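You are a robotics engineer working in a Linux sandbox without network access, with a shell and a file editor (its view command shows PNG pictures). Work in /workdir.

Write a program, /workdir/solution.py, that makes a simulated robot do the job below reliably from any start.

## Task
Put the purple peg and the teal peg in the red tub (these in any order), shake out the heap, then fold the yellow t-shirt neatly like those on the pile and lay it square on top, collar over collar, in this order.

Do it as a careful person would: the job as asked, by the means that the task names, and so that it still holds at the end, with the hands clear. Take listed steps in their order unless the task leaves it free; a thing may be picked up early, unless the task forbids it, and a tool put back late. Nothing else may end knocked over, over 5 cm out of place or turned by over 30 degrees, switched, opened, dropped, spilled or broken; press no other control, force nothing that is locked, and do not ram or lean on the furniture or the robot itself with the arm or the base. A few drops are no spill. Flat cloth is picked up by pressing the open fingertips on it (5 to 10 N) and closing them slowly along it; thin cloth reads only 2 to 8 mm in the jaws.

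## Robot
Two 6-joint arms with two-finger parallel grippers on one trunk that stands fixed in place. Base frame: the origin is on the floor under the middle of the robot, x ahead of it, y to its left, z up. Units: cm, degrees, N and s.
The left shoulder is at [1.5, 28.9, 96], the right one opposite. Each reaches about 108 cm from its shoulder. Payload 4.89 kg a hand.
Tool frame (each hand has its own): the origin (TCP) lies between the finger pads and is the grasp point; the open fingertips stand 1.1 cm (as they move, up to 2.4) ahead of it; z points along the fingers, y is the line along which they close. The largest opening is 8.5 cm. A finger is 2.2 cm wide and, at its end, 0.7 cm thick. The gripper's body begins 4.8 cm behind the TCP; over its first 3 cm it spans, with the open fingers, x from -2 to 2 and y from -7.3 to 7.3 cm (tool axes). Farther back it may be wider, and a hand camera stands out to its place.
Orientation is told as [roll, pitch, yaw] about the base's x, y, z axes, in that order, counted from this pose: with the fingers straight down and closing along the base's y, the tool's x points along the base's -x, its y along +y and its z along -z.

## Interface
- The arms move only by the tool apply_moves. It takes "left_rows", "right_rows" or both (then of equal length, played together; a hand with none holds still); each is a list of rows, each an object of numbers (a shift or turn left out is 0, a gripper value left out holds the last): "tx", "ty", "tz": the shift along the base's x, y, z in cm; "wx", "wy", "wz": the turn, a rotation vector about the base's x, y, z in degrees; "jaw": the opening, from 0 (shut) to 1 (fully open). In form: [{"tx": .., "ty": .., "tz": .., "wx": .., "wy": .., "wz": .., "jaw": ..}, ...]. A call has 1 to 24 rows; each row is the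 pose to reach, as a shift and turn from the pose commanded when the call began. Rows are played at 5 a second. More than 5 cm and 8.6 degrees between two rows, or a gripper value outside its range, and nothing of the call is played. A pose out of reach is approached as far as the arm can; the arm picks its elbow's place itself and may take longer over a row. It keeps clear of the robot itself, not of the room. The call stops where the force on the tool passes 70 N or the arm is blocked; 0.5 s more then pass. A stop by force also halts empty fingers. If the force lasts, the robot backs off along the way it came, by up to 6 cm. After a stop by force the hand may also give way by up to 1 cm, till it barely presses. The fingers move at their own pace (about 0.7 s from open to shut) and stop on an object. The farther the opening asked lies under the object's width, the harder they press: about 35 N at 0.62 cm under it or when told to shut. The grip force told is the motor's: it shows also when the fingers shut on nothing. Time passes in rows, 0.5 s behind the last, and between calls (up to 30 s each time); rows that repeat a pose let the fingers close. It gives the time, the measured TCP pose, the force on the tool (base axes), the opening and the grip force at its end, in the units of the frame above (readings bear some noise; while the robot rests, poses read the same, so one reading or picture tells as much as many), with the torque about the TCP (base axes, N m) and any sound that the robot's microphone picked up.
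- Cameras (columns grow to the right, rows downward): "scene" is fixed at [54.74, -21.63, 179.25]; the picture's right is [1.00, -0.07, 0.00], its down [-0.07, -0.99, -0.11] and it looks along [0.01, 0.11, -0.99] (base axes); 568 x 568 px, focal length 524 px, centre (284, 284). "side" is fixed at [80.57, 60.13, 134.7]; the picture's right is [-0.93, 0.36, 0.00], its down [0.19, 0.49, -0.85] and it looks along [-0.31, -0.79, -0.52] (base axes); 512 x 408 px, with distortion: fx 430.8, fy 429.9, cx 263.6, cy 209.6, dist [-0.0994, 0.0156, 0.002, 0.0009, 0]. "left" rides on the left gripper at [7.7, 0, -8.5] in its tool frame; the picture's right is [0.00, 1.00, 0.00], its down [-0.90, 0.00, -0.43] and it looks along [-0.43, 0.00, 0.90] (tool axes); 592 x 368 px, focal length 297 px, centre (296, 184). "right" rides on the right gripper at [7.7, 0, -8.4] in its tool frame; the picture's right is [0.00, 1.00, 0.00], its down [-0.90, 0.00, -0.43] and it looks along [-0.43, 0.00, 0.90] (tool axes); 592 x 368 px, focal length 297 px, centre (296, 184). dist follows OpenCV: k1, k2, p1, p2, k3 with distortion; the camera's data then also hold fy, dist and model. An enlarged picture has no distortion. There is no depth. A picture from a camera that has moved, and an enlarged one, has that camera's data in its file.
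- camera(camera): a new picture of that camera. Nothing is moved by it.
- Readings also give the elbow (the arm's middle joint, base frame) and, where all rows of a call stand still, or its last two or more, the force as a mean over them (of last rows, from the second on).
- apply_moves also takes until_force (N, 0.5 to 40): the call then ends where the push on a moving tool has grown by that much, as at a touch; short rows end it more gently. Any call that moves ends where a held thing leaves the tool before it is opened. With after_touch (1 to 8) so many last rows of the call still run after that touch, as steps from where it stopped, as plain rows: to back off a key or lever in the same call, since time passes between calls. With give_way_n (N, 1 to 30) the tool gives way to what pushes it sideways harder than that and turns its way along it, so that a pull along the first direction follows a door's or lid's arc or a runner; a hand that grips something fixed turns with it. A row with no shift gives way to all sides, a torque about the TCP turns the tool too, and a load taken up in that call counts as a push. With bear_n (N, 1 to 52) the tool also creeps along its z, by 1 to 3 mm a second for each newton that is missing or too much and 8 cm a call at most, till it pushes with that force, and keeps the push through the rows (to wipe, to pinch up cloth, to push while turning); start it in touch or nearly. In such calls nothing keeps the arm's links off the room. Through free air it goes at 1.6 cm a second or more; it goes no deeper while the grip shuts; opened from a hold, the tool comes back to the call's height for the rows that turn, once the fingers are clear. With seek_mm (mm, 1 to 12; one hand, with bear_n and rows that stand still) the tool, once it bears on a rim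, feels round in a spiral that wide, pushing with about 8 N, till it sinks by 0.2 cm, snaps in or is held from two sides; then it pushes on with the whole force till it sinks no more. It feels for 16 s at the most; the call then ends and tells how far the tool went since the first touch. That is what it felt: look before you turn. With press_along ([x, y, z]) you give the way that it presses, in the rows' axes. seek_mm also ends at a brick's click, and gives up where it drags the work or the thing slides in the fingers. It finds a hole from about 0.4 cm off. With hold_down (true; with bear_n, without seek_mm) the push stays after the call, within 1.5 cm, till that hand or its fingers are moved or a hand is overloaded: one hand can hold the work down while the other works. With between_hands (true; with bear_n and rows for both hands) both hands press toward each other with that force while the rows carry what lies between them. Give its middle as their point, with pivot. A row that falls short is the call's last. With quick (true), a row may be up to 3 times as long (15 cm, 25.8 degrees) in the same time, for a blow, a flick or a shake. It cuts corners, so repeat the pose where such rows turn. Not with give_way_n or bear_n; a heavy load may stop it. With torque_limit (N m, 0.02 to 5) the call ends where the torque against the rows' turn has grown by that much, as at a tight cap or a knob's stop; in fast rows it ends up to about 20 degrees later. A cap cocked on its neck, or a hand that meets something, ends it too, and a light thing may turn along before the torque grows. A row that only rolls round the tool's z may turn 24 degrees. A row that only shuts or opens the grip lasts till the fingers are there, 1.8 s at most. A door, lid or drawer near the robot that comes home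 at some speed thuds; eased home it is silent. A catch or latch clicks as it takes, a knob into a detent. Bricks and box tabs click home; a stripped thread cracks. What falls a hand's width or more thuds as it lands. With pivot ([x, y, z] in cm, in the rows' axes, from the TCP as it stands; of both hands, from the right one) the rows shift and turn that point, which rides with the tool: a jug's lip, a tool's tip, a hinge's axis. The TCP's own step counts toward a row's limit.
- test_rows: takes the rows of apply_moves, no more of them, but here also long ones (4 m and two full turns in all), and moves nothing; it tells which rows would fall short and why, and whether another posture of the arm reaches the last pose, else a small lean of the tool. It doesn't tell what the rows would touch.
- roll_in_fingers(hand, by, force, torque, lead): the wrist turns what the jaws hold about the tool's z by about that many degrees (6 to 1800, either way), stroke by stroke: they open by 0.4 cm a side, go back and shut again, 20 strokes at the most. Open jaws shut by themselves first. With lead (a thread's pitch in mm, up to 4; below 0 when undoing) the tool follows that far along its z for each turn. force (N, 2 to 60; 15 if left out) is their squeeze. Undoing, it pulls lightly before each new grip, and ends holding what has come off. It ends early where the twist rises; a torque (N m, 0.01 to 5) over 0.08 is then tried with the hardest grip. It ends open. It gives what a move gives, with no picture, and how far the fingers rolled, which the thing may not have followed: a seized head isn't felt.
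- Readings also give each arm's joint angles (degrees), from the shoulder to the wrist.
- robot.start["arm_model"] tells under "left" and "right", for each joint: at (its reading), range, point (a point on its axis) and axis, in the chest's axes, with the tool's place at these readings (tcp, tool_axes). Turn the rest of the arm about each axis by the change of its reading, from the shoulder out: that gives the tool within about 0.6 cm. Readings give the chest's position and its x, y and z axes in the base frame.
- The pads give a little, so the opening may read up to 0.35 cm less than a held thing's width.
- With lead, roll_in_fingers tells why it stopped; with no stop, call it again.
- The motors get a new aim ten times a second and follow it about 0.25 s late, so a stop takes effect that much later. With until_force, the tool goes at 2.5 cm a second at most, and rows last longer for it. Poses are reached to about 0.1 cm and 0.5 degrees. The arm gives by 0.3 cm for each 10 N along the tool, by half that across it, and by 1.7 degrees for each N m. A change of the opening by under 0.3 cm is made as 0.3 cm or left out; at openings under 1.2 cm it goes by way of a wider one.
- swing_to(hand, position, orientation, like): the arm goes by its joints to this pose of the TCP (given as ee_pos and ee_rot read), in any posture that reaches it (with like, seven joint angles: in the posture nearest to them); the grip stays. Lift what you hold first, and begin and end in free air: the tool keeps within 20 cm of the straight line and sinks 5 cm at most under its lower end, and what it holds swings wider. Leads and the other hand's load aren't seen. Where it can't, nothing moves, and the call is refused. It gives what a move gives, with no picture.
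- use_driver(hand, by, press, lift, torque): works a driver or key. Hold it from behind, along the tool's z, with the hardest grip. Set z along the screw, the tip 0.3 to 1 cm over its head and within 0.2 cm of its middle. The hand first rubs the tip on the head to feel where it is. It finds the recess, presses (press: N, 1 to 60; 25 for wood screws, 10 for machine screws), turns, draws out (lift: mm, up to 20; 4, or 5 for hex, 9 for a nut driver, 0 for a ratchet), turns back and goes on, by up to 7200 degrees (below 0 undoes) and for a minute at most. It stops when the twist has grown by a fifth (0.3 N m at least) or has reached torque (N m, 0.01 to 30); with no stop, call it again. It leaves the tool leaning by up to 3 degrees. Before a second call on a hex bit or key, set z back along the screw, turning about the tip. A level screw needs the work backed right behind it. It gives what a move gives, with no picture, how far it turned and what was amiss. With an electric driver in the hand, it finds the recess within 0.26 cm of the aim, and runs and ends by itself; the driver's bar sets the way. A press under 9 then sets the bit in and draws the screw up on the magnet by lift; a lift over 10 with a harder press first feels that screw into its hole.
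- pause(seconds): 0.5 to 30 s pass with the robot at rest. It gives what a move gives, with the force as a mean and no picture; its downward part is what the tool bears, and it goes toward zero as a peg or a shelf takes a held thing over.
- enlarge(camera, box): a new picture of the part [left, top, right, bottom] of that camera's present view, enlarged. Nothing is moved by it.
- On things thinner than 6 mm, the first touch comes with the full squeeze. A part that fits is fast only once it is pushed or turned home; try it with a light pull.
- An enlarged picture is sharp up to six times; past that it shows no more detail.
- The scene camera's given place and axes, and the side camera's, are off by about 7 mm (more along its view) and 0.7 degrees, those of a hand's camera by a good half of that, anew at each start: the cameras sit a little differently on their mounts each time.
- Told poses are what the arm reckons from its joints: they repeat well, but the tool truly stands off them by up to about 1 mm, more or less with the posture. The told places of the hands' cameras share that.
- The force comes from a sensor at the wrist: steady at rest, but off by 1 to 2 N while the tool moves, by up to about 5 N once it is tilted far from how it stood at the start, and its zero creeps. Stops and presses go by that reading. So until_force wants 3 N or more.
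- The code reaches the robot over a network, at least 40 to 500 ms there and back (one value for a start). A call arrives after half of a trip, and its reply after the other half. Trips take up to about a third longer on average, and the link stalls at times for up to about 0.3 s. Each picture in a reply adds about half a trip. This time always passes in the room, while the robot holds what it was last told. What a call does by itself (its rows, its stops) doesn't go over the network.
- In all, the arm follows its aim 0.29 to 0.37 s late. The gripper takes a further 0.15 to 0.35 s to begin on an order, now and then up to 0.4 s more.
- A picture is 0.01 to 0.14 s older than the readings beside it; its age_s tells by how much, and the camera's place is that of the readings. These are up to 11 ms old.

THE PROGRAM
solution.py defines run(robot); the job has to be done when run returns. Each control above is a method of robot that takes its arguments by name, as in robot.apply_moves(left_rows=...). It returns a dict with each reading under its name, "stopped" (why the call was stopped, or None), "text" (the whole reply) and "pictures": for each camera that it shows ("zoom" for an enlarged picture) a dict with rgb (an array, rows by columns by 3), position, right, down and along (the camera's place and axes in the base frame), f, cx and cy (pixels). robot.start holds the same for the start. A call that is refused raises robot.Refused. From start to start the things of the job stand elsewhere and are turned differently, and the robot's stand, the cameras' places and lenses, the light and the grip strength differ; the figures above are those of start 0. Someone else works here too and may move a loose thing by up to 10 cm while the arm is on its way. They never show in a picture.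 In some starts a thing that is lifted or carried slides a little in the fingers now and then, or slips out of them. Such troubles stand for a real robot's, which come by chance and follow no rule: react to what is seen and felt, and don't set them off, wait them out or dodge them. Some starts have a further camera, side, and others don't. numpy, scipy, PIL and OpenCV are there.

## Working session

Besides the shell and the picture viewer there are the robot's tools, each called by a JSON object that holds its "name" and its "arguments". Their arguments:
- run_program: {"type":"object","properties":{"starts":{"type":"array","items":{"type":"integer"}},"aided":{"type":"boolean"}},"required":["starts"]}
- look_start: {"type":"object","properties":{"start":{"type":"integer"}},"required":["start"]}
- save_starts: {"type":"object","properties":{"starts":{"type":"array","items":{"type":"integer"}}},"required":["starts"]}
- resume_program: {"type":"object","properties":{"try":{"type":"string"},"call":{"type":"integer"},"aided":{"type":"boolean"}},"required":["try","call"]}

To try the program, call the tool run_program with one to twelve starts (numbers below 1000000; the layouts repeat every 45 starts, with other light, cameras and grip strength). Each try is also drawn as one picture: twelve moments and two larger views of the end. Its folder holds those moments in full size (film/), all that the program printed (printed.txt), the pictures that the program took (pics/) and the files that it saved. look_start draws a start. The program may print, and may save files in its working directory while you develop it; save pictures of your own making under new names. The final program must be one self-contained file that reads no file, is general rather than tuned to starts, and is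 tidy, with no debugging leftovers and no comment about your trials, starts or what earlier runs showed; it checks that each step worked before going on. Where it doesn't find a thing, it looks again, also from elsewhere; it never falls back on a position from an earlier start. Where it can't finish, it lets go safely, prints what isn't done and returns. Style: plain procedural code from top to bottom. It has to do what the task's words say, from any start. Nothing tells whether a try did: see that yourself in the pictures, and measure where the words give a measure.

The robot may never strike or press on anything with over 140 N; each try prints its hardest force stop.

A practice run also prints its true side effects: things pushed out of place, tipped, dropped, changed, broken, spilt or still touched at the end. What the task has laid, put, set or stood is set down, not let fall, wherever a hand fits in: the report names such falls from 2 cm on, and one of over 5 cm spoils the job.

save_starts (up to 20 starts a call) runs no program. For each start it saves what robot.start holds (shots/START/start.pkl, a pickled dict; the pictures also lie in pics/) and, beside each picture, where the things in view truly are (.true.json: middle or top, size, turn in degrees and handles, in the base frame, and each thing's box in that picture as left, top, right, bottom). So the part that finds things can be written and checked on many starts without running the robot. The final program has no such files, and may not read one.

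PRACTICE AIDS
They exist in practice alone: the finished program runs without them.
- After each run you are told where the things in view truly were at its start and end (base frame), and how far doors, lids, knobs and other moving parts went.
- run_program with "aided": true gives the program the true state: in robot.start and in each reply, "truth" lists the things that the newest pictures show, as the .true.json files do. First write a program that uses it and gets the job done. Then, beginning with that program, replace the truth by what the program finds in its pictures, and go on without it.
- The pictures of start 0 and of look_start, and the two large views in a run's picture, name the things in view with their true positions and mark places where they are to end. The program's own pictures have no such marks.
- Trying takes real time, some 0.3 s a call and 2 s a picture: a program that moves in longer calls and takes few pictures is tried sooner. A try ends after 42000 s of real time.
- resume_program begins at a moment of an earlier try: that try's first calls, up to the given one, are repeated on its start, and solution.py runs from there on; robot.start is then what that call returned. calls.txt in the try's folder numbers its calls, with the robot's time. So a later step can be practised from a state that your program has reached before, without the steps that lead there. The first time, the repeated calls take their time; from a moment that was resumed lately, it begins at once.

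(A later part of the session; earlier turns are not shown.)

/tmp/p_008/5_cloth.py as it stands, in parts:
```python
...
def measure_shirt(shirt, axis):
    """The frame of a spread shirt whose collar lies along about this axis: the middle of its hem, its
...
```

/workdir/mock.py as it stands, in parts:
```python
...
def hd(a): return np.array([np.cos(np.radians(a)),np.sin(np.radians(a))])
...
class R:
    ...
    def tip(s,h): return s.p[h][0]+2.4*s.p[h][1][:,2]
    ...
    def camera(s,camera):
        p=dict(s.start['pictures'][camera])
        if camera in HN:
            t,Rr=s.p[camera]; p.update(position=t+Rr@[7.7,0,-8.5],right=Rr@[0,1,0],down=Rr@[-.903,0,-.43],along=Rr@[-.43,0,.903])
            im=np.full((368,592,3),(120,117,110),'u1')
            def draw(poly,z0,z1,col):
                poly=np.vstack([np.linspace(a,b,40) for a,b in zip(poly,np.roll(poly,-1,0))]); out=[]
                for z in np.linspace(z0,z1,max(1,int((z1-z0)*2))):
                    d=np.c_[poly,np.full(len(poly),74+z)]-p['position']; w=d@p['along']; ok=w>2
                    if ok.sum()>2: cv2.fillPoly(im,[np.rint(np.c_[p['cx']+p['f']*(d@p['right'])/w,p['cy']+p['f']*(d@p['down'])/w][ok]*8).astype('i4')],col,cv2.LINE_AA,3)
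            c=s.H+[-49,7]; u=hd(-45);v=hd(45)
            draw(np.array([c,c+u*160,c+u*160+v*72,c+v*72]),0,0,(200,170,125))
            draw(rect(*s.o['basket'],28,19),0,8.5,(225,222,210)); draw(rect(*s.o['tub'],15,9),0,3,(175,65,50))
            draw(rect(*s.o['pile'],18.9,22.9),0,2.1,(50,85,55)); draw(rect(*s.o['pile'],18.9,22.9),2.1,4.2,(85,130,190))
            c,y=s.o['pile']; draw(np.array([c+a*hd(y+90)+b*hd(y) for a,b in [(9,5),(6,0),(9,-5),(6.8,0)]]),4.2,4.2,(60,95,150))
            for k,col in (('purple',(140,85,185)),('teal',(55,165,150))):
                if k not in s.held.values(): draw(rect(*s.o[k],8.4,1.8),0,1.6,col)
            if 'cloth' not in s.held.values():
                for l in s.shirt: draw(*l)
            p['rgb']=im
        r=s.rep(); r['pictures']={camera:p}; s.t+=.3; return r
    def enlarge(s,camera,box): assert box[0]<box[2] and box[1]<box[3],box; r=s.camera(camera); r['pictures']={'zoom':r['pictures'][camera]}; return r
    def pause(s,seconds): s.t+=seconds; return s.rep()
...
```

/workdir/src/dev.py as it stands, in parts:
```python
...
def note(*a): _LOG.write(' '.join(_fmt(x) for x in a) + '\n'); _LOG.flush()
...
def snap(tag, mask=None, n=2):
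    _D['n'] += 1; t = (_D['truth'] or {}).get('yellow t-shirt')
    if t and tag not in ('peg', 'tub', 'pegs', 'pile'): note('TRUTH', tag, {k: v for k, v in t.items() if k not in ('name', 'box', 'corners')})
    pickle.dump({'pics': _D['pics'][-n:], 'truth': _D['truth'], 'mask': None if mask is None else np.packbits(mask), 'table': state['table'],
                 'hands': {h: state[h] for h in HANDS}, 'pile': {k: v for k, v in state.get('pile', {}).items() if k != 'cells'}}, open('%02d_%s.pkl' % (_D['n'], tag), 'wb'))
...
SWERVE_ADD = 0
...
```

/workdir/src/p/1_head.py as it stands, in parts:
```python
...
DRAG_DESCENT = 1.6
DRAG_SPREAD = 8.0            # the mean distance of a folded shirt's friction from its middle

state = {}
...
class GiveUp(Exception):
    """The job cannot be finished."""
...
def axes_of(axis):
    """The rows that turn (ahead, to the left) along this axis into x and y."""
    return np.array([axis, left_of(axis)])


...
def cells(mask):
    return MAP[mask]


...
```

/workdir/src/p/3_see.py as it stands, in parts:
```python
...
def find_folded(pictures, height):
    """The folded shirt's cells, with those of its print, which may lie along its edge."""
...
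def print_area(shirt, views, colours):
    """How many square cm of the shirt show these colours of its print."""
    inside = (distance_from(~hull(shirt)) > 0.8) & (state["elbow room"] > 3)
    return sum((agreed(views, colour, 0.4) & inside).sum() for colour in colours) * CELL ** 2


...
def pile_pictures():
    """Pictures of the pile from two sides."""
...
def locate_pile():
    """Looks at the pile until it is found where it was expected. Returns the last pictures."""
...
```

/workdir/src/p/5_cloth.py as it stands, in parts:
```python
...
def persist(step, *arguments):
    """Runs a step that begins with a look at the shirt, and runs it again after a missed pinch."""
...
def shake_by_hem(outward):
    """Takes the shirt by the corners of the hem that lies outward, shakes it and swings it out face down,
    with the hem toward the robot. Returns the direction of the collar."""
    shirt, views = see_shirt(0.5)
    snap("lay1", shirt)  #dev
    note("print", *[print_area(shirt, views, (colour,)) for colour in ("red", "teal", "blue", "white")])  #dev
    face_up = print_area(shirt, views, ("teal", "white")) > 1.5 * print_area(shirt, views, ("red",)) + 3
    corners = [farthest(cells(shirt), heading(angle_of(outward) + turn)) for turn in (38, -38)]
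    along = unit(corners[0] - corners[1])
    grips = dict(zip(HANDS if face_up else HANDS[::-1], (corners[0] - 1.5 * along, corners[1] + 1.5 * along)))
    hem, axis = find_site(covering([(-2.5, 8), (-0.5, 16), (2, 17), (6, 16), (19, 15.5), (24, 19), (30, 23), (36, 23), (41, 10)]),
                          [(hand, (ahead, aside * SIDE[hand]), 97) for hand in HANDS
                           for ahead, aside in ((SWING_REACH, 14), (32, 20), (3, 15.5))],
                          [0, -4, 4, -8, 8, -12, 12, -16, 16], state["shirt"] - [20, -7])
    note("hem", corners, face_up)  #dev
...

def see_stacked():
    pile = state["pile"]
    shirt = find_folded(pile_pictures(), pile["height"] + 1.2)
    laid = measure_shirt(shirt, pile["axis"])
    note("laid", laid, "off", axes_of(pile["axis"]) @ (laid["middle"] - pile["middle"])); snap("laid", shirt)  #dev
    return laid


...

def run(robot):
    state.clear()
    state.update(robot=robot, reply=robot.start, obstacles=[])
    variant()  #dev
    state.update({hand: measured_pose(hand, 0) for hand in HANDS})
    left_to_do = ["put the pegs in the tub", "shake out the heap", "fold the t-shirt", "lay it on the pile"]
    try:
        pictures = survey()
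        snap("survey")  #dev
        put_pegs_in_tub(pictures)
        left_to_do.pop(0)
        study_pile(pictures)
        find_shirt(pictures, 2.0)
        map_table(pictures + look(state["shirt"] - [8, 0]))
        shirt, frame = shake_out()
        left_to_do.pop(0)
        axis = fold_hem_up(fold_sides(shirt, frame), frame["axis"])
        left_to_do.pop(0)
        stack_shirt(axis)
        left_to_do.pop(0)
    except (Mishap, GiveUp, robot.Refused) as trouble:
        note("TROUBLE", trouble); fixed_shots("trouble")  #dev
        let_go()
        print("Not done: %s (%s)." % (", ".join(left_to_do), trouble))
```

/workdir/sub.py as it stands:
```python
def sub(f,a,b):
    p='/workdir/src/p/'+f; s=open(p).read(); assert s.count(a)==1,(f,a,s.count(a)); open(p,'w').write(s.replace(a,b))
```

View /workdir/pics/m.png

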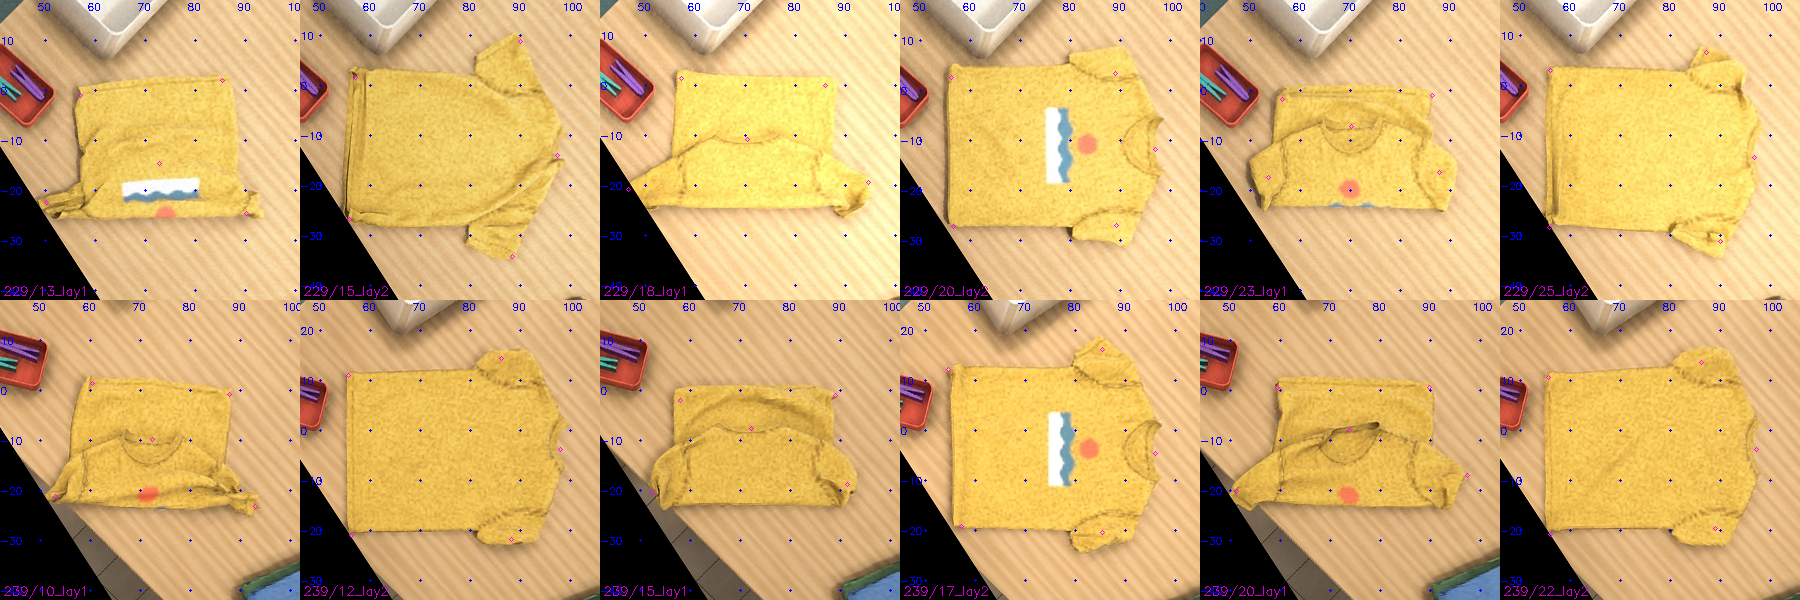

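```bash
cd /workdir; cat > /tmp/e.py <<'E'
import sys,re; sys.path.insert(0,'/workdir')
from sub import sub
sub('5_cloth.py','''face_up = print_area(shirt, views, ("teal", "white")) > 1.5 * print_area(shirt, views, ("red",)) + 3''','''face_up = print_area(shirt, views, ("red",)) < print_area(shirt, views, ("teal", "white")) + 1''')
s=open('src/p/5_cloth.py').read()
a,b=s.index('def see_stacked'),s.index('def run(')
s=s[:a]+'''def check_stack():
    """Compares the edges of the laid shirt with those of the pile."""
    pile = state["pile"]
    shirt = find_folded(pile_pictures(), pile["height"] + 1.2)
    points = (cells(shirt) - pile["middle"]) @ axes_of(pile["axis"]).T
    beyond = abs(np.percentile(points, (0.2, 99.8), axis=0)) - [pile["length"] / 2, pile["width"] / 2] - PILE_ROUNDING
    note("laid", measure_shirt(shirt, pile["axis"]), "beyond", beyond.ravel()); snap("laid", shirt)  #dev
    if abs(beyond).max() > TOLERANCE:
        raise GiveUp("an edge of the shirt lies %.1f cm off the pile's" % abs(beyond).max())


def stack_shirt(axis):
    axis = persist(turn_over, axis)
    locate_pile()
    persist(draw_onto_pile, axis)
    check_stack()


'''+s[b:]
s=s.replace('"lay it on the pile"]','"lay it square on the pile"]').replace('except (Mishap, GiveUp, robot.Refused) as trouble:','except (Mishap, GiveUp, robot.Refused, ValueError, IndexError) as trouble:')
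s=s.replace('''note("TROUBLE", trouble); fixed_shots''','''note("TROUBLE", trouble, __import__("traceback").format_exc()); fixed_shots''')
open('src/p/5_cloth.py','w').write(s)
sub('1_head.py','DRAG_SPREAD =','PILE_ROUNDING = 0.7\nTOLERANCE = 2.5\nDRAG_SPREAD =')
open('src/v16.py','w').write('VARIANTS = {n: dict(SWERVE_ADD=b) for n, b in {294: 3, 292: 3, 283: 3, 274: -3, 278: -3, 290: -3}.items()}\n')
m=open('mock.py').read()
m=m.replace("""                for l in s.shirt: draw(*l)
""","""                for l in s.shirt: draw(*l)
            elif s.stage==7:
                y=np.degrees(np.arctan2(-s.p['right'][1][1,0],-s.p['right'][1][0,0])); draw(s.tip('right')[:2]+np.array([[-3,-2.8],[19,-3],[19,15.5],[-3,14]])@np.array([hd(y+90),hd(y+180)]),0,2,(205,175,70))
""")
open('mock.py','w').write(m)
E
python3 /tmp/e.py; ./build.sh dev src/v16.py; ./mockall.sh; grep -h -E "^(drag|DRAG|END|path|laid|TROUBLE|  TIGHT (drag|draw))" /tmp/mk/x_start{0,3,10,11,14}/log.txt | cut -c1-230
```

```text
1390 solution.py
start 0 sim 237 cpu 5.0 stage 8 {}
start 1 sim 242 cpu 5.1 stage 8 {}
start 2 sim 242 cpu 5.0 stage 8 {}
start 3 sim 242 cpu 5.0 stage 8 {('pinch', 1): [0.0, 1.3, 0.0]}
start 4 sim 249 cpu 5.1 stage 8 {}
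start 5 sim 237 cpu 4.8 stage 8 {('pinch', 3): [0.0, 1.9, 0.0]}
start 6 sim 239 cpu 4.9 stage 8 {('pinch', 2): [0.0, 1.1, 0.0]}
start 7 sim 235 cpu 4.7 stage 8 {('pinch', 2): [0.0, 2.5, 0.0], ('travel', 5): [1.1, 0.0, 0.0]}
start 8 sim 243 cpu 5.1 stage 8 {}
start 9 sim 244 cpu 5.1 stage 8 {}
start 10 sim 243 cpu 5.3 stage 8 {}
start 11 sim 242 cpu 5.1 stage 8 {}
start 12 sim 241 cpu 4.9 stage 8 {}
start 13 sim 242 cpu 5.3 stage 8 {}
start 14 sim 239 cpu 4.8 stage 8 {}
start 15 sim 247 cpu 5.0 stage 8 {('feel', 0): [0.0, 0.0, 2.6], ('pinch', 2): [0.0, 1.8, 0.0], ('pinch', 3): [0.0, 1.3, 0.0]}
start 16 sim 247 cpu 5.0 stage 8 {}
start 17 sim 242 cpu 5.0 stage 8 {}
start 18 sim 243 cpu 5.0 stage 8 {}
start 19 sim 244 cpu 5.1 stage 8 {}
path miss 1.118 slant 35.92 24.54 reach 103
drag [-8.3 -7.2] [101.7 -55.3] held [83.8 -9.1 74.7 34.8 26.3 18.3  0. ] bearing 146.4 stop [107.9 -39.7] -43.28 -70.72 16.78
DRAG [107.9 -39.7  85.1  -8.5  27.6   9.5   0. ] error -6.186 swerve 0
END [101.7 -55.3  79.7 -35.9  20.    0.3   0. ]
laid {origin:[ 94.4 -53.1] axis:<53.0> width:20.18 length:23.25 middle:[101.4 -43.8] sides:[10.13 10.15] area:469.9} beyond [-1.  -0.4 -0.9 -0.5]
path miss 10.93 slant 50.64 37.33 reach 107
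drag [-8.3 -7.2] [105.6 -60.7] held [ 87.8 -11.1  74.7  34.8  26.3  18.3   0. ] bearing 146.4 stop [113.  -44.7] -47.44 -77.81 17.64
DRAG [113.  -44.7  84.9 -12.7  48.2   8.2   0. ] error -11.79 swerve 0
END [105.6 -60.7  79.5 -43.   24.9  -2.1   0. ]
laid {origin:[ 99.2 -56.6] axis:<36.0> width:20.65 length:23.7 middle:[108.8 -49.7] sides:[10.38 10.39] area:488.9} beyond [-1.  -0.2 -0.8 -0.5]
path miss 8.156 slant 34.88 32.38 reach 107
drag [-8.2 -6.7] [111.1 -42.5] held [95.4  6.7 74.7 34.8 26.3 18.3  0. ] bearing 145.1 stop [111.6 -24.8] -40.62 -59.65 17.66
DRAG [111.6 -24.8  84.9  -5.8  42.1  15.3   0. ] error -9.789 swerve 0
END [111.1 -42.5  79.5 -24.8  39.6   4.2   0. ]
laid {origin:[104.1 -41.4] axis:<57.0> width:20.79 length:23.89 middle:[110.6 -31.3] sides:[10.44 10.45] area:495.8} beyond [-1.  -0.2 -0.6 -0.5]
path miss 18.35 slant 55.98 46.98 reach 107
drag [-8.3 -7.2] [107.3 -42.7] held [90.8  3.9 74.7 34.8 26.3 18.3  0. ] bearing 146.4 stop [111.8 -25.7] -40.67 -70.42 17.5
DRAG [111.8 -25.7  84.9  -5.8  42.1  15.3   0. ] error -10.84 swerve 0
END [107.3 -42.7  79.5 -35.6  25.    0.5   0. ]
laid {origin:[100.9 -38.7] axis:<36.0> width:20.8 length:23.8 middle:[110.5 -31.7] sides:[10.43 10.46] area:494.3} beyond [-1.   0.  -0.8 -0.5]
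path miss 4.272 slant 55.43 52.81 reach 107
drag [-8.3 -7.2] [ 97.6 -54. ] held [86.8 -3.1 74.7 34.8 26.3 18.3  0. ] bearing 146.5 stop [112.5 -46.5] -53.07 -97.61 16.69
DRAG [112.5 -46.5  85.1 -18.3  44.    6.4   0. ] error -10.53 swerve 0
END [ 97.6 -54.   79.7 -62.8  18.   -8.8   0. ]
laid {origin:[ 92.4 -48.6] axis:<23.1> width:20.25 length:23.26 middle:[103.1 -44. ] sides:[10.17 10.19] area:472.1} beyond [-1.1 -0.3 -1.  -0.5]
```

{"name": "run_program", "arguments": {"starts": [281,273,280,294,295,292,284,274,278,283,270,290], "aided": true}}

```text
start 281: the program ran to its end; ended at 303 s after 132 calls; force stops 0; side effects: none; picture: runs/016_start281/film.png
truly, at the start (base frame, cm): purple peg middle [77.9, -20.0, 74.8], turned -48.0 degrees; red tub top [51.4, 14.1, 74.4], turned 129.0 degrees; teal peg middle [89.1, -23.2, 74.8], turned 39.0 degrees; yellow t-shirt middle [85.3, 4.8, 77.2], its own corners (two of the hem, then the upper outer ends) [[90.5, 10.7, 74.1], [86.1, 5.0, 74.1], [74.9, 8.2, 74.1], [94.6, 3.2, 74.1]], the middle of its top edge [77.8, 0.4, 74.5], 21% lying open; red tub middle [51.4, 14.1, 75.5], turned -51.0 degrees; small washing basket middle [79.6, 37.5, 78.2], turned -146.0 degrees
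truly, at the end (base frame, cm): purple peg middle [53.9, 13.8, 75.2], turned -55.0 degrees; red tub top [51.4, 14.1, 74.4], turned 129.0 degrees; teal peg middle [49.0, 14.8, 75.2], turned -51.0 degrees; yellow t-shirt middle [107.6, -32.5, 79.4], its own corners (two of the hem, then the upper outer ends) [[111.7, -23.8, 78.3], [113.7, -28.5, 78.6], [108.7, -24.8, 80.2], [113.3, -31.6, 79.8]], the middle of its top edge [116.2, -23.5, 78.3], 28% lying open; folded blue t-shirt middle [110.1, -32.6, 77.1], turned -56.0 degrees; folded green t-shirt middle [110.8, -31.5, 75.0], turned -57.0 degrees

start 273: the program ran to its end; ended at 337 s after 136 calls; force stops 0; side effects: none; picture: runs/016_start273/film.png
truly, at the start (base frame, cm): purple peg middle [72.6, -30.4, 74.8], turned -32.0 degrees; red tub top [52.5, 0.8, 74.4], turned 107.0 degrees; teal peg middle [88.3, -33.4, 74.8], turned 13.0 degrees; yellow t-shirt middle [84.4, -7.6, 77.2], its own corners (two of the hem, then the upper outer ends) [[79.2, -13.5, 74.1], [83.6, -7.8, 74.1], [94.8, -11.1, 74.1], [75.1, -6.1, 74.1]], the middle of its top edge [91.9, -3.3, 74.5], 20% lying open; red tub middle [52.5, 0.8, 75.5], turned -73.0 degrees; small washing basket middle [73.9, 23.7, 78.2], turned -135.0 degrees
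truly, at the end (base frame, cm): purple peg middle [54.5, -0.9, 75.2], turned -77.0 degrees; red tub top [52.3, 0.8, 74.4], turned 107.0 degrees; teal peg middle [50.2, 1.9, 75.2], turned -72.0 degrees; yellow t-shirt middle [108.7, -50.6, 79.3], its own corners (two of the hem, then the upper outer ends) [[113.8, -41.9, 75.8], [114.1, -46.0, 78.7], [110.7, -46.9, 80.0], [109.9, -50.2, 79.1]], the middle of its top edge [117.5, -46.0, 76.3], 24% lying open; folded blue t-shirt middle [105.4, -55.7, 77.1], turned -81.0 degrees; folded green t-shirt middle [106.8, -53.1, 75.0], turned -77.0 degrees

start 280: the program ran to its end; ended at 305 s after 148 calls; force stops 0; side effects: none; picture: runs/016_start280/film.png
truly, at the start (base frame, cm): purple peg middle [78.0, -19.0, 74.8], turned -123.0 degrees; red tub top [59.4, 10.1, 74.4], turned 156.0 degrees; teal peg middle [88.2, -19.8, 74.8], turned 51.0 degrees; yellow t-shirt middle [85.3, 4.8, 77.2], its own corners (two of the hem, then the upper outer ends) [[90.5, 10.7, 74.1], [86.1, 5.0, 74.1], [74.9, 8.2, 74.1], [94.6, 3.2, 74.1]], the middle of its top edge [77.8, 0.4, 74.5], 21% lying open; red tub middle [59.4, 10.1, 75.5], turned -24.0 degrees; small washing basket middle [77.0, 36.1, 78.2], turned -147.0 degrees
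truly, at the end (base frame, cm): purple peg middle [60.9, 12.7, 75.2], turned 154.0 degrees; red tub top [58.6, 11.0, 74.4], turned 161.0 degrees; teal peg middle [56.5, 10.8, 75.2], turned -19.0 degrees; yellow t-shirt middle [108.7, -31.0, 79.5], its own corners (two of the hem, then the upper outer ends) [[111.0, -24.2, 78.7], [111.9, -26.1, 79.1], [106.3, -24.3, 80.1], [115.9, -27.6, 78.6]], the middle of its top edge [116.6, -20.9, 77.8], 28% lying open; folded blue t-shirt middle [110.0, -31.4, 77.1], turned -33.0 degrees; folded green t-shirt middle [109.9, -29.8, 75.0], turned -35.0 degrees

start 294: the program ran to its end; ended at 303 s after 135 calls; force stops 0; side effects: none; picture: runs/016_start294/film.png
truly, at the start (base frame, cm): purple peg middle [73.7, -26.9, 74.8], turned -110.0 degrees; red tub top [49.8, 0.0, 74.4], turned 163.0 degrees; teal peg middle [84.1, -29.2, 74.8], turned -19.0 degrees; yellow t-shirt middle [81.8, -5.8, 77.2], its own corners (two of the hem, then the upper outer ends) [[87.0, 0.1, 74.1], [82.5, -5.6, 74.1], [71.3, -2.4, 74.1], [91.1, -7.4, 74.1]], the middle of its top edge [74.2, -10.2, 74.5], 21% lying open; red tub middle [49.8, 0.0, 75.5], turned -17.0 degrees; small washing basket middle [72.4, 26.4, 78.2], turned -125.0 degrees
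truly, at the end (base frame, cm): purple peg middle [51.6, 1.3, 75.2], turned 158.0 degrees; red tub top [49.8, 0.0, 74.4], turned 163.0 degrees; teal peg middle [47.4, -0.9, 75.2], turned -18.0 degrees; yellow t-shirt middle [107.0, -46.8, 79.7], its own corners (two of the hem, then the upper outer ends) [[109.1, -38.9, 79.7], [112.8, -44.0, 78.7], [105.3, -39.9, 80.5], [112.2, -47.9, 80.4]], the middle of its top edge [113.8, -37.0, 76.5], 27% lying open; folded blue t-shirt middle [107.1, -48.8, 77.1], turned -39.0 degrees; folded green t-shirt middle [107.6, -46.0, 75.0], turned -40.0 degrees; small washing basket middle [72.4, 26.4, 78.2], turned -125.0 degrees

start 295: the program ran to its end; ended at 288 s after 136 calls; force stops 0; side effects: none; picture: runs/016_start295/film.png
truly, at the start (base frame, cm): purple peg middle [78.1, -17.7, 74.8], turned -144.0 degrees; red tub top [52.3, 13.0, 74.4], turned 155.0 degrees; teal peg middle [87.7, -25.1, 74.8], turned -92.0 degrees; yellow t-shirt middle [85.3, 4.8, 77.2], its own corners (two of the hem, then the upper outer ends) [[90.5, 10.7, 74.1], [86.1, 5.0, 74.1], [74.9, 8.2, 74.1], [94.6, 3.2, 74.1]], the middle of its top edge [77.8, 0.4, 74.5], 21% lying open; red tub middle [52.3, 13.0, 75.5], turned -25.0 degrees
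truly, at the end (base frame, cm): purple peg middle [54.4, 13.7, 75.2], turned 149.0 degrees; red tub top [52.2, 12.8, 74.4], turned 155.0 degrees; teal peg middle [49.6, 12.2, 75.2], turned -25.0 degrees; yellow t-shirt middle [108.4, -36.0, 79.5], its own corners (two of the hem, then the upper outer ends) [[113.5, -27.9, 78.6], [114.9, -33.9, 80.3], [111.2, -30.6, 79.9], [113.8, -36.0, 80.1]], the middle of its top edge [116.0, -27.8, 77.1], 27% lying open; folded blue t-shirt middle [107.8, -37.6, 77.1], turned -51.0 degrees; folded green t-shirt middle [108.6, -35.0, 75.0], turned -46.0 degrees; small washing basket middle [75.4, 37.7, 78.2], turned -140.0 degrees

start 292: the program ran to its end; ended at 275 s after 136 calls; force stops 0; side effects: none; picture: runs/016_start292/film.png
truly, at the start (base frame, cm): purple peg middle [64.5, -28.7, 74.8], turned 58.0 degrees; red tub top [43.7, -4.1, 74.4], turned 108.0 degrees; teal peg middle [81.1, -38.8, 74.8], turned -150.0 degrees; yellow t-shirt middle [77.3, -7.6, 77.2], its own corners (two of the hem, then the upper outer ends) [[72.1, -13.5, 74.1], [76.5, -7.8, 74.1], [87.8, -11.1, 74.1], [68.0, -6.1, 74.1]], the middle of its top edge [84.9, -3.3, 74.5], 20% lying open; red tub middle [43.7, -4.1, 75.5], turned -72.0 degrees; small washing basket middle [70.6, 26.6, 78.2], turned -133.0 degrees
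truly, at the end (base frame, cm): purple peg middle [45.7, -5.3, 75.2], turned -76.0 degrees; red tub top [43.6, -4.1, 74.4], turned 109.0 degrees; teal peg middle [41.4, -2.8, 75.2], turned 109.0 degrees; yellow t-shirt middle [98.8, -46.8, 79.7], its own corners (two of the hem, then the upper outer ends) [[107.1, -43.7, 78.6], [105.4, -46.4, 79.0], [101.0, -45.4, 80.5], [99.5, -41.9, 79.3]], the middle of its top edge [109.2, -43.5, 76.3], 25% lying open; folded blue t-shirt middle [97.9, -47.3, 77.1], turned -67.0 degrees; folded green t-shirt middle [98.2, -46.3, 75.0], turned -67.0 degrees; small washing basket middle [70.6, 26.6, 78.2], turned -133.0 degrees

start 284: the program ran to its end; ended at 270 s after 142 calls; force stops 0; side effects: none; picture: runs/016_start284/film.png
truly, at the start (base frame, cm): purple peg middle [68.8, -22.0, 74.8], turned 38.0 degrees; red tub top [43.7, 4.9, 74.4], turned 164.0 degrees; teal peg middle [81.5, -34.7, 74.8], turned -82.0 degrees; yellow t-shirt middle [77.3, -0.5, 77.2], its own corners (two of the hem, then the upper outer ends) [[72.1, -6.5, 74.1], [76.5, -0.7, 74.1], [87.8, -4.0, 74.1], [68.0, 1.0, 74.1]], the middle of its top edge [84.9, 3.8, 74.5], 20% lying open; red tub middle [43.7, 4.9, 75.5], turned -16.0 degrees; small washing basket middle [72.7, 33.4, 78.2], turned -148.0 degrees
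truly, at the end (base frame, cm): purple peg middle [45.5, 5.7, 75.2], turned -21.0 degrees; red tub top [43.6, 4.6, 74.4], turned 165.0 degrees; teal peg middle [41.2, 3.4, 75.2], turned -16.0 degrees; yellow t-shirt middle [103.5, -46.9, 79.6], its own corners (two of the hem, then the upper outer ends) [[111.2, -39.0, 78.8], [109.6, -45.8, 78.9], [108.0, -48.3, 80.5], [105.5, -48.6, 79.1]], the middle of its top edge [114.7, -44.6, 76.8], 27% lying open; folded blue t-shirt middle [102.2, -44.6, 77.1], turned -73.0 degrees; folded green t-shirt middle [103.1, -43.2, 75.0], turned -69.0 degrees; small washing basket middle [72.7, 33.4, 78.2], turned -148.0 degrees
Not done: lay it square on the pile (an edge of the shirt lies 3.2 cm off the pile's).

start 274: the program ran to its end; ended at 196 s after 102 calls; force stops 3, the hardest at 72 N; side effects: none; picture: runs/016_start274/film.png
truly, at the start (base frame, cm): purple peg middle [64.0, -32.4, 74.8], turned -104.0 degrees; red tub top [43.8, -0.8, 74.4], turned 138.0 degrees; teal peg middle [77.9, -44.2, 74.8], turned 47.0 degrees; yellow t-shirt middle [74.7, -12.9, 77.2], its own corners (two of the hem, then the upper outer ends) [[79.9, -7.0, 74.1], [75.5, -12.7, 74.1], [64.3, -9.4, 74.1], [84.0, -14.5, 74.1]], the middle of its top edge [67.2, -17.2, 74.5], 21% lying open; red tub middle [43.8, -0.8, 75.5], turned -42.0 degrees; small washing basket middle [65.1, 21.1, 78.2], turned -134.0 degrees
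truly, at the end (base frame, cm): purple peg middle [47.1, -0.3, 75.2], turned 134.0 degrees; red tub top [43.9, -0.4, 74.4], turned 138.0 degrees; teal peg middle [42.2, -0.5, 75.2], turned -41.0 degrees; yellow t-shirt middle [79.5, -11.9, 74.5], its own corners (two of the hem, then the upper outer ends) [[58.1, -25.0, 75.2], [58.7, 1.1, 75.6], [92.2, 9.7, 74.2], [90.7, -33.0, 75.5]], the middle of its top edge [99.6, -11.8, 74.4], 92% lying open
Not done: fold the t-shirt, lay it square on the pile (a side of the shirt would not fold in).

start 278: the program ran to its end; ended at 308 s after 137 calls; force stops 0; side effects: none; picture: runs/016_start278/film.png
truly, at the start (base frame, cm): purple peg middle [68.4, -29.6, 74.8], turned -144.0 degrees; red tub top [42.4, -1.0, 74.4], turned 130.0 degrees; teal peg middle [82.3, -36.5, 74.8], turned -79.0 degrees; yellow t-shirt middle [78.2, -9.4, 77.2], its own corners (two of the hem, then the upper outer ends) [[83.5, -3.4, 74.1], [79.0, -9.2, 74.1], [67.8, -5.9, 74.1], [87.5, -10.9, 74.1]], the middle of its top edge [70.7, -13.7, 74.5], 21% lying open; red tub middle [42.4, -1.0, 75.5], turned -50.0 degrees; small washing basket middle [70.2, 24.9, 78.2], turned -137.0 degrees
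truly, at the end (base frame, cm): purple peg middle [45.6, -0.8, 75.2], turned 125.0 degrees; red tub top [42.7, -0.8, 74.4], turned 131.0 degrees; teal peg middle [40.6, -0.1, 75.2], turned -48.0 degrees; yellow t-shirt middle [100.4, -46.5, 79.5], its own corners (two of the hem, then the upper outer ends) [[106.6, -37.9, 78.5], [108.3, -43.0, 78.9], [101.6, -41.0, 80.3], [105.0, -46.3, 79.0]], the middle of its top edge [109.4, -39.9, 78.4], 27% lying open; folded blue t-shirt middle [98.0, -48.3, 77.1], turned -56.0 degrees; folded green t-shirt middle [99.0, -45.6, 75.0], turned -46.0 degrees; small washing basket middle [70.2, 24.9, 78.2], turned -137.0 degrees

start 283: the program ran to its end; ended at 281 s after 140 calls; force stops 0; side effects: none; picture: runs/016_start283/film.png
truly, at the start (base frame, cm): purple peg middle [65.2, -23.8, 74.8], turned 45.0 degrees; red tub top [50.7, 3.7, 74.4], turned 143.0 degrees; teal peg middle [80.3, -24.3, 74.8], turned -161.0 degrees; yellow t-shirt middle [78.2, -2.3, 77.2], its own corners (two of the hem, then the upper outer ends) [[83.5, 3.6, 74.1], [79.0, -2.1, 74.1], [67.8, 1.2, 74.1], [87.5, -3.8, 74.1]], the middle of its top edge [70.7, -6.6, 74.5], 21% lying open; red tub middle [50.7, 3.7, 75.5], turned -37.0 degrees; small washing basket middle [68.9, 33.2, 78.2], turned -134.0 degrees
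truly, at the end (base frame, cm): purple peg middle [52.7, 3.8, 75.2], turned -42.0 degrees; red tub top [50.5, 3.5, 74.4], turned 143.0 degrees; teal peg middle [47.4, 3.6, 75.2], turned 143.0 degrees; yellow t-shirt middle [100.2, -42.5, 79.6], its own corners (two of the hem, then the upper outer ends) [[107.0, -38.9, 79.0], [107.6, -39.4, 78.3], [104.1, -36.4, 80.2], [103.4, -43.4, 79.8]], the middle of its top edge [108.7, -35.1, 76.5], 27% lying open; folded blue t-shirt middle [97.6, -45.1, 77.1], turned -56.0 degrees; folded green t-shirt middle [100.2, -42.7, 75.0], turned -55.0 degrees; small washing basket middle [68.9, 33.2, 78.2], turned -134.0 degrees

start 270: the program ran to its end; ended at 269 s after 141 calls; force stops 0; side effects: none; picture: runs/016_start270/film.png
truly, at the start (base frame, cm): purple peg middle [68.5, -25.4, 74.8], turned 7.0 degrees; red tub top [46.1, 0.0, 74.4], turned 158.0 degrees; teal peg middle [85.9, -29.9, 74.8], turned -168.0 degrees; yellow t-shirt middle [80.9, -4.1, 77.2], its own corners (two of the hem, then the upper outer ends) [[75.6, -10.0, 74.1], [80.1, -4.3, 74.1], [91.3, -7.5, 74.1], [71.6, -2.5, 74.1]], the middle of its top edge [88.4, 0.3, 74.5], 20% lying open; small washing basket middle [70.2, 26.7, 78.2], turned -132.0 degrees; red tub middle [46.1, 0.0, 75.5], turned -22.0 degrees
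truly, at the end (base frame, cm): purple peg middle [48.5, 1.6, 75.2], turned -25.0 degrees; red tub top [46.3, 0.3, 74.4], turned 158.0 degrees; teal peg middle [44.0, -0.1, 75.2], turned 157.0 degrees; yellow t-shirt middle [103.4, -43.5, 79.4], its own corners (two of the hem, then the upper outer ends) [[108.3, -34.5, 78.5], [111.4, -40.6, 79.3], [104.4, -38.3, 79.8], [104.5, -42.0, 78.9]], the middle of its top edge [111.4, -37.2, 77.3], 27% lying open; folded blue t-shirt middle [100.9, -44.4, 77.1], turned -40.0 degrees; folded green t-shirt middle [101.3, -42.5, 75.0], turned -41.0 degrees; small washing basket middle [70.2, 26.7, 78.2], turned -132.0 degrees
Not done: lay it square on the pile (an edge of the shirt lies 3.3 cm off the pile's).

start 290: the program ran to its end; ended at 287 s after 138 calls; force stops 0; side effects: none; picture: runs/016_start290/film.png
truly, at the start (base frame, cm): purple peg middle [68.1, -24.3, 74.8], turned -52.0 degrees; red tub top [45.8, -0.8, 74.4], turned 148.0 degrees; teal peg middle [82.1, -28.4, 74.8], turned 140.0 degrees; yellow t-shirt middle [78.2, -2.3, 77.2], its own corners (two of the hem, then the upper outer ends) [[83.5, 3.6, 74.1], [79.0, -2.1, 74.1], [67.8, 1.2, 74.1], [87.5, -3.8, 74.1]], the middle of its top edge [70.7, -6.6, 74.5], 21% lying open; red tub middle [45.8, -0.8, 75.5], turned -32.0 degrees; small washing basket middle [72.7, 33.5, 78.2], turned -135.0 degrees
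truly, at the end (base frame, cm): purple peg middle [48.3, -0.2, 75.2], turned -36.0 degrees; red tub top [45.8, -0.8, 74.4], turned 148.0 degrees; teal peg middle [43.5, -1.0, 75.2], turned 148.0 degrees; yellow t-shirt middle [98.1, -42.8, 79.7], its own corners (two of the hem, then the upper outer ends) [[104.2, -35.7, 78.1], [104.6, -38.1, 79.6], [105.2, -43.7, 80.1], [105.2, -45.6, 79.0]], the middle of its top edge [106.7, -35.7, 76.6], 23% lying open; folded blue t-shirt middle [94.8, -43.9, 77.1], turned -56.0 degrees; folded green t-shirt middle [96.4, -40.7, 75.0], turned -44.0 degrees; small washing basket middle [72.7, 33.5, 78.2], turned -135.0 degrees
Not done: lay it square on the pile (an edge of the shirt lies 3.3 cm off the pile's).
```

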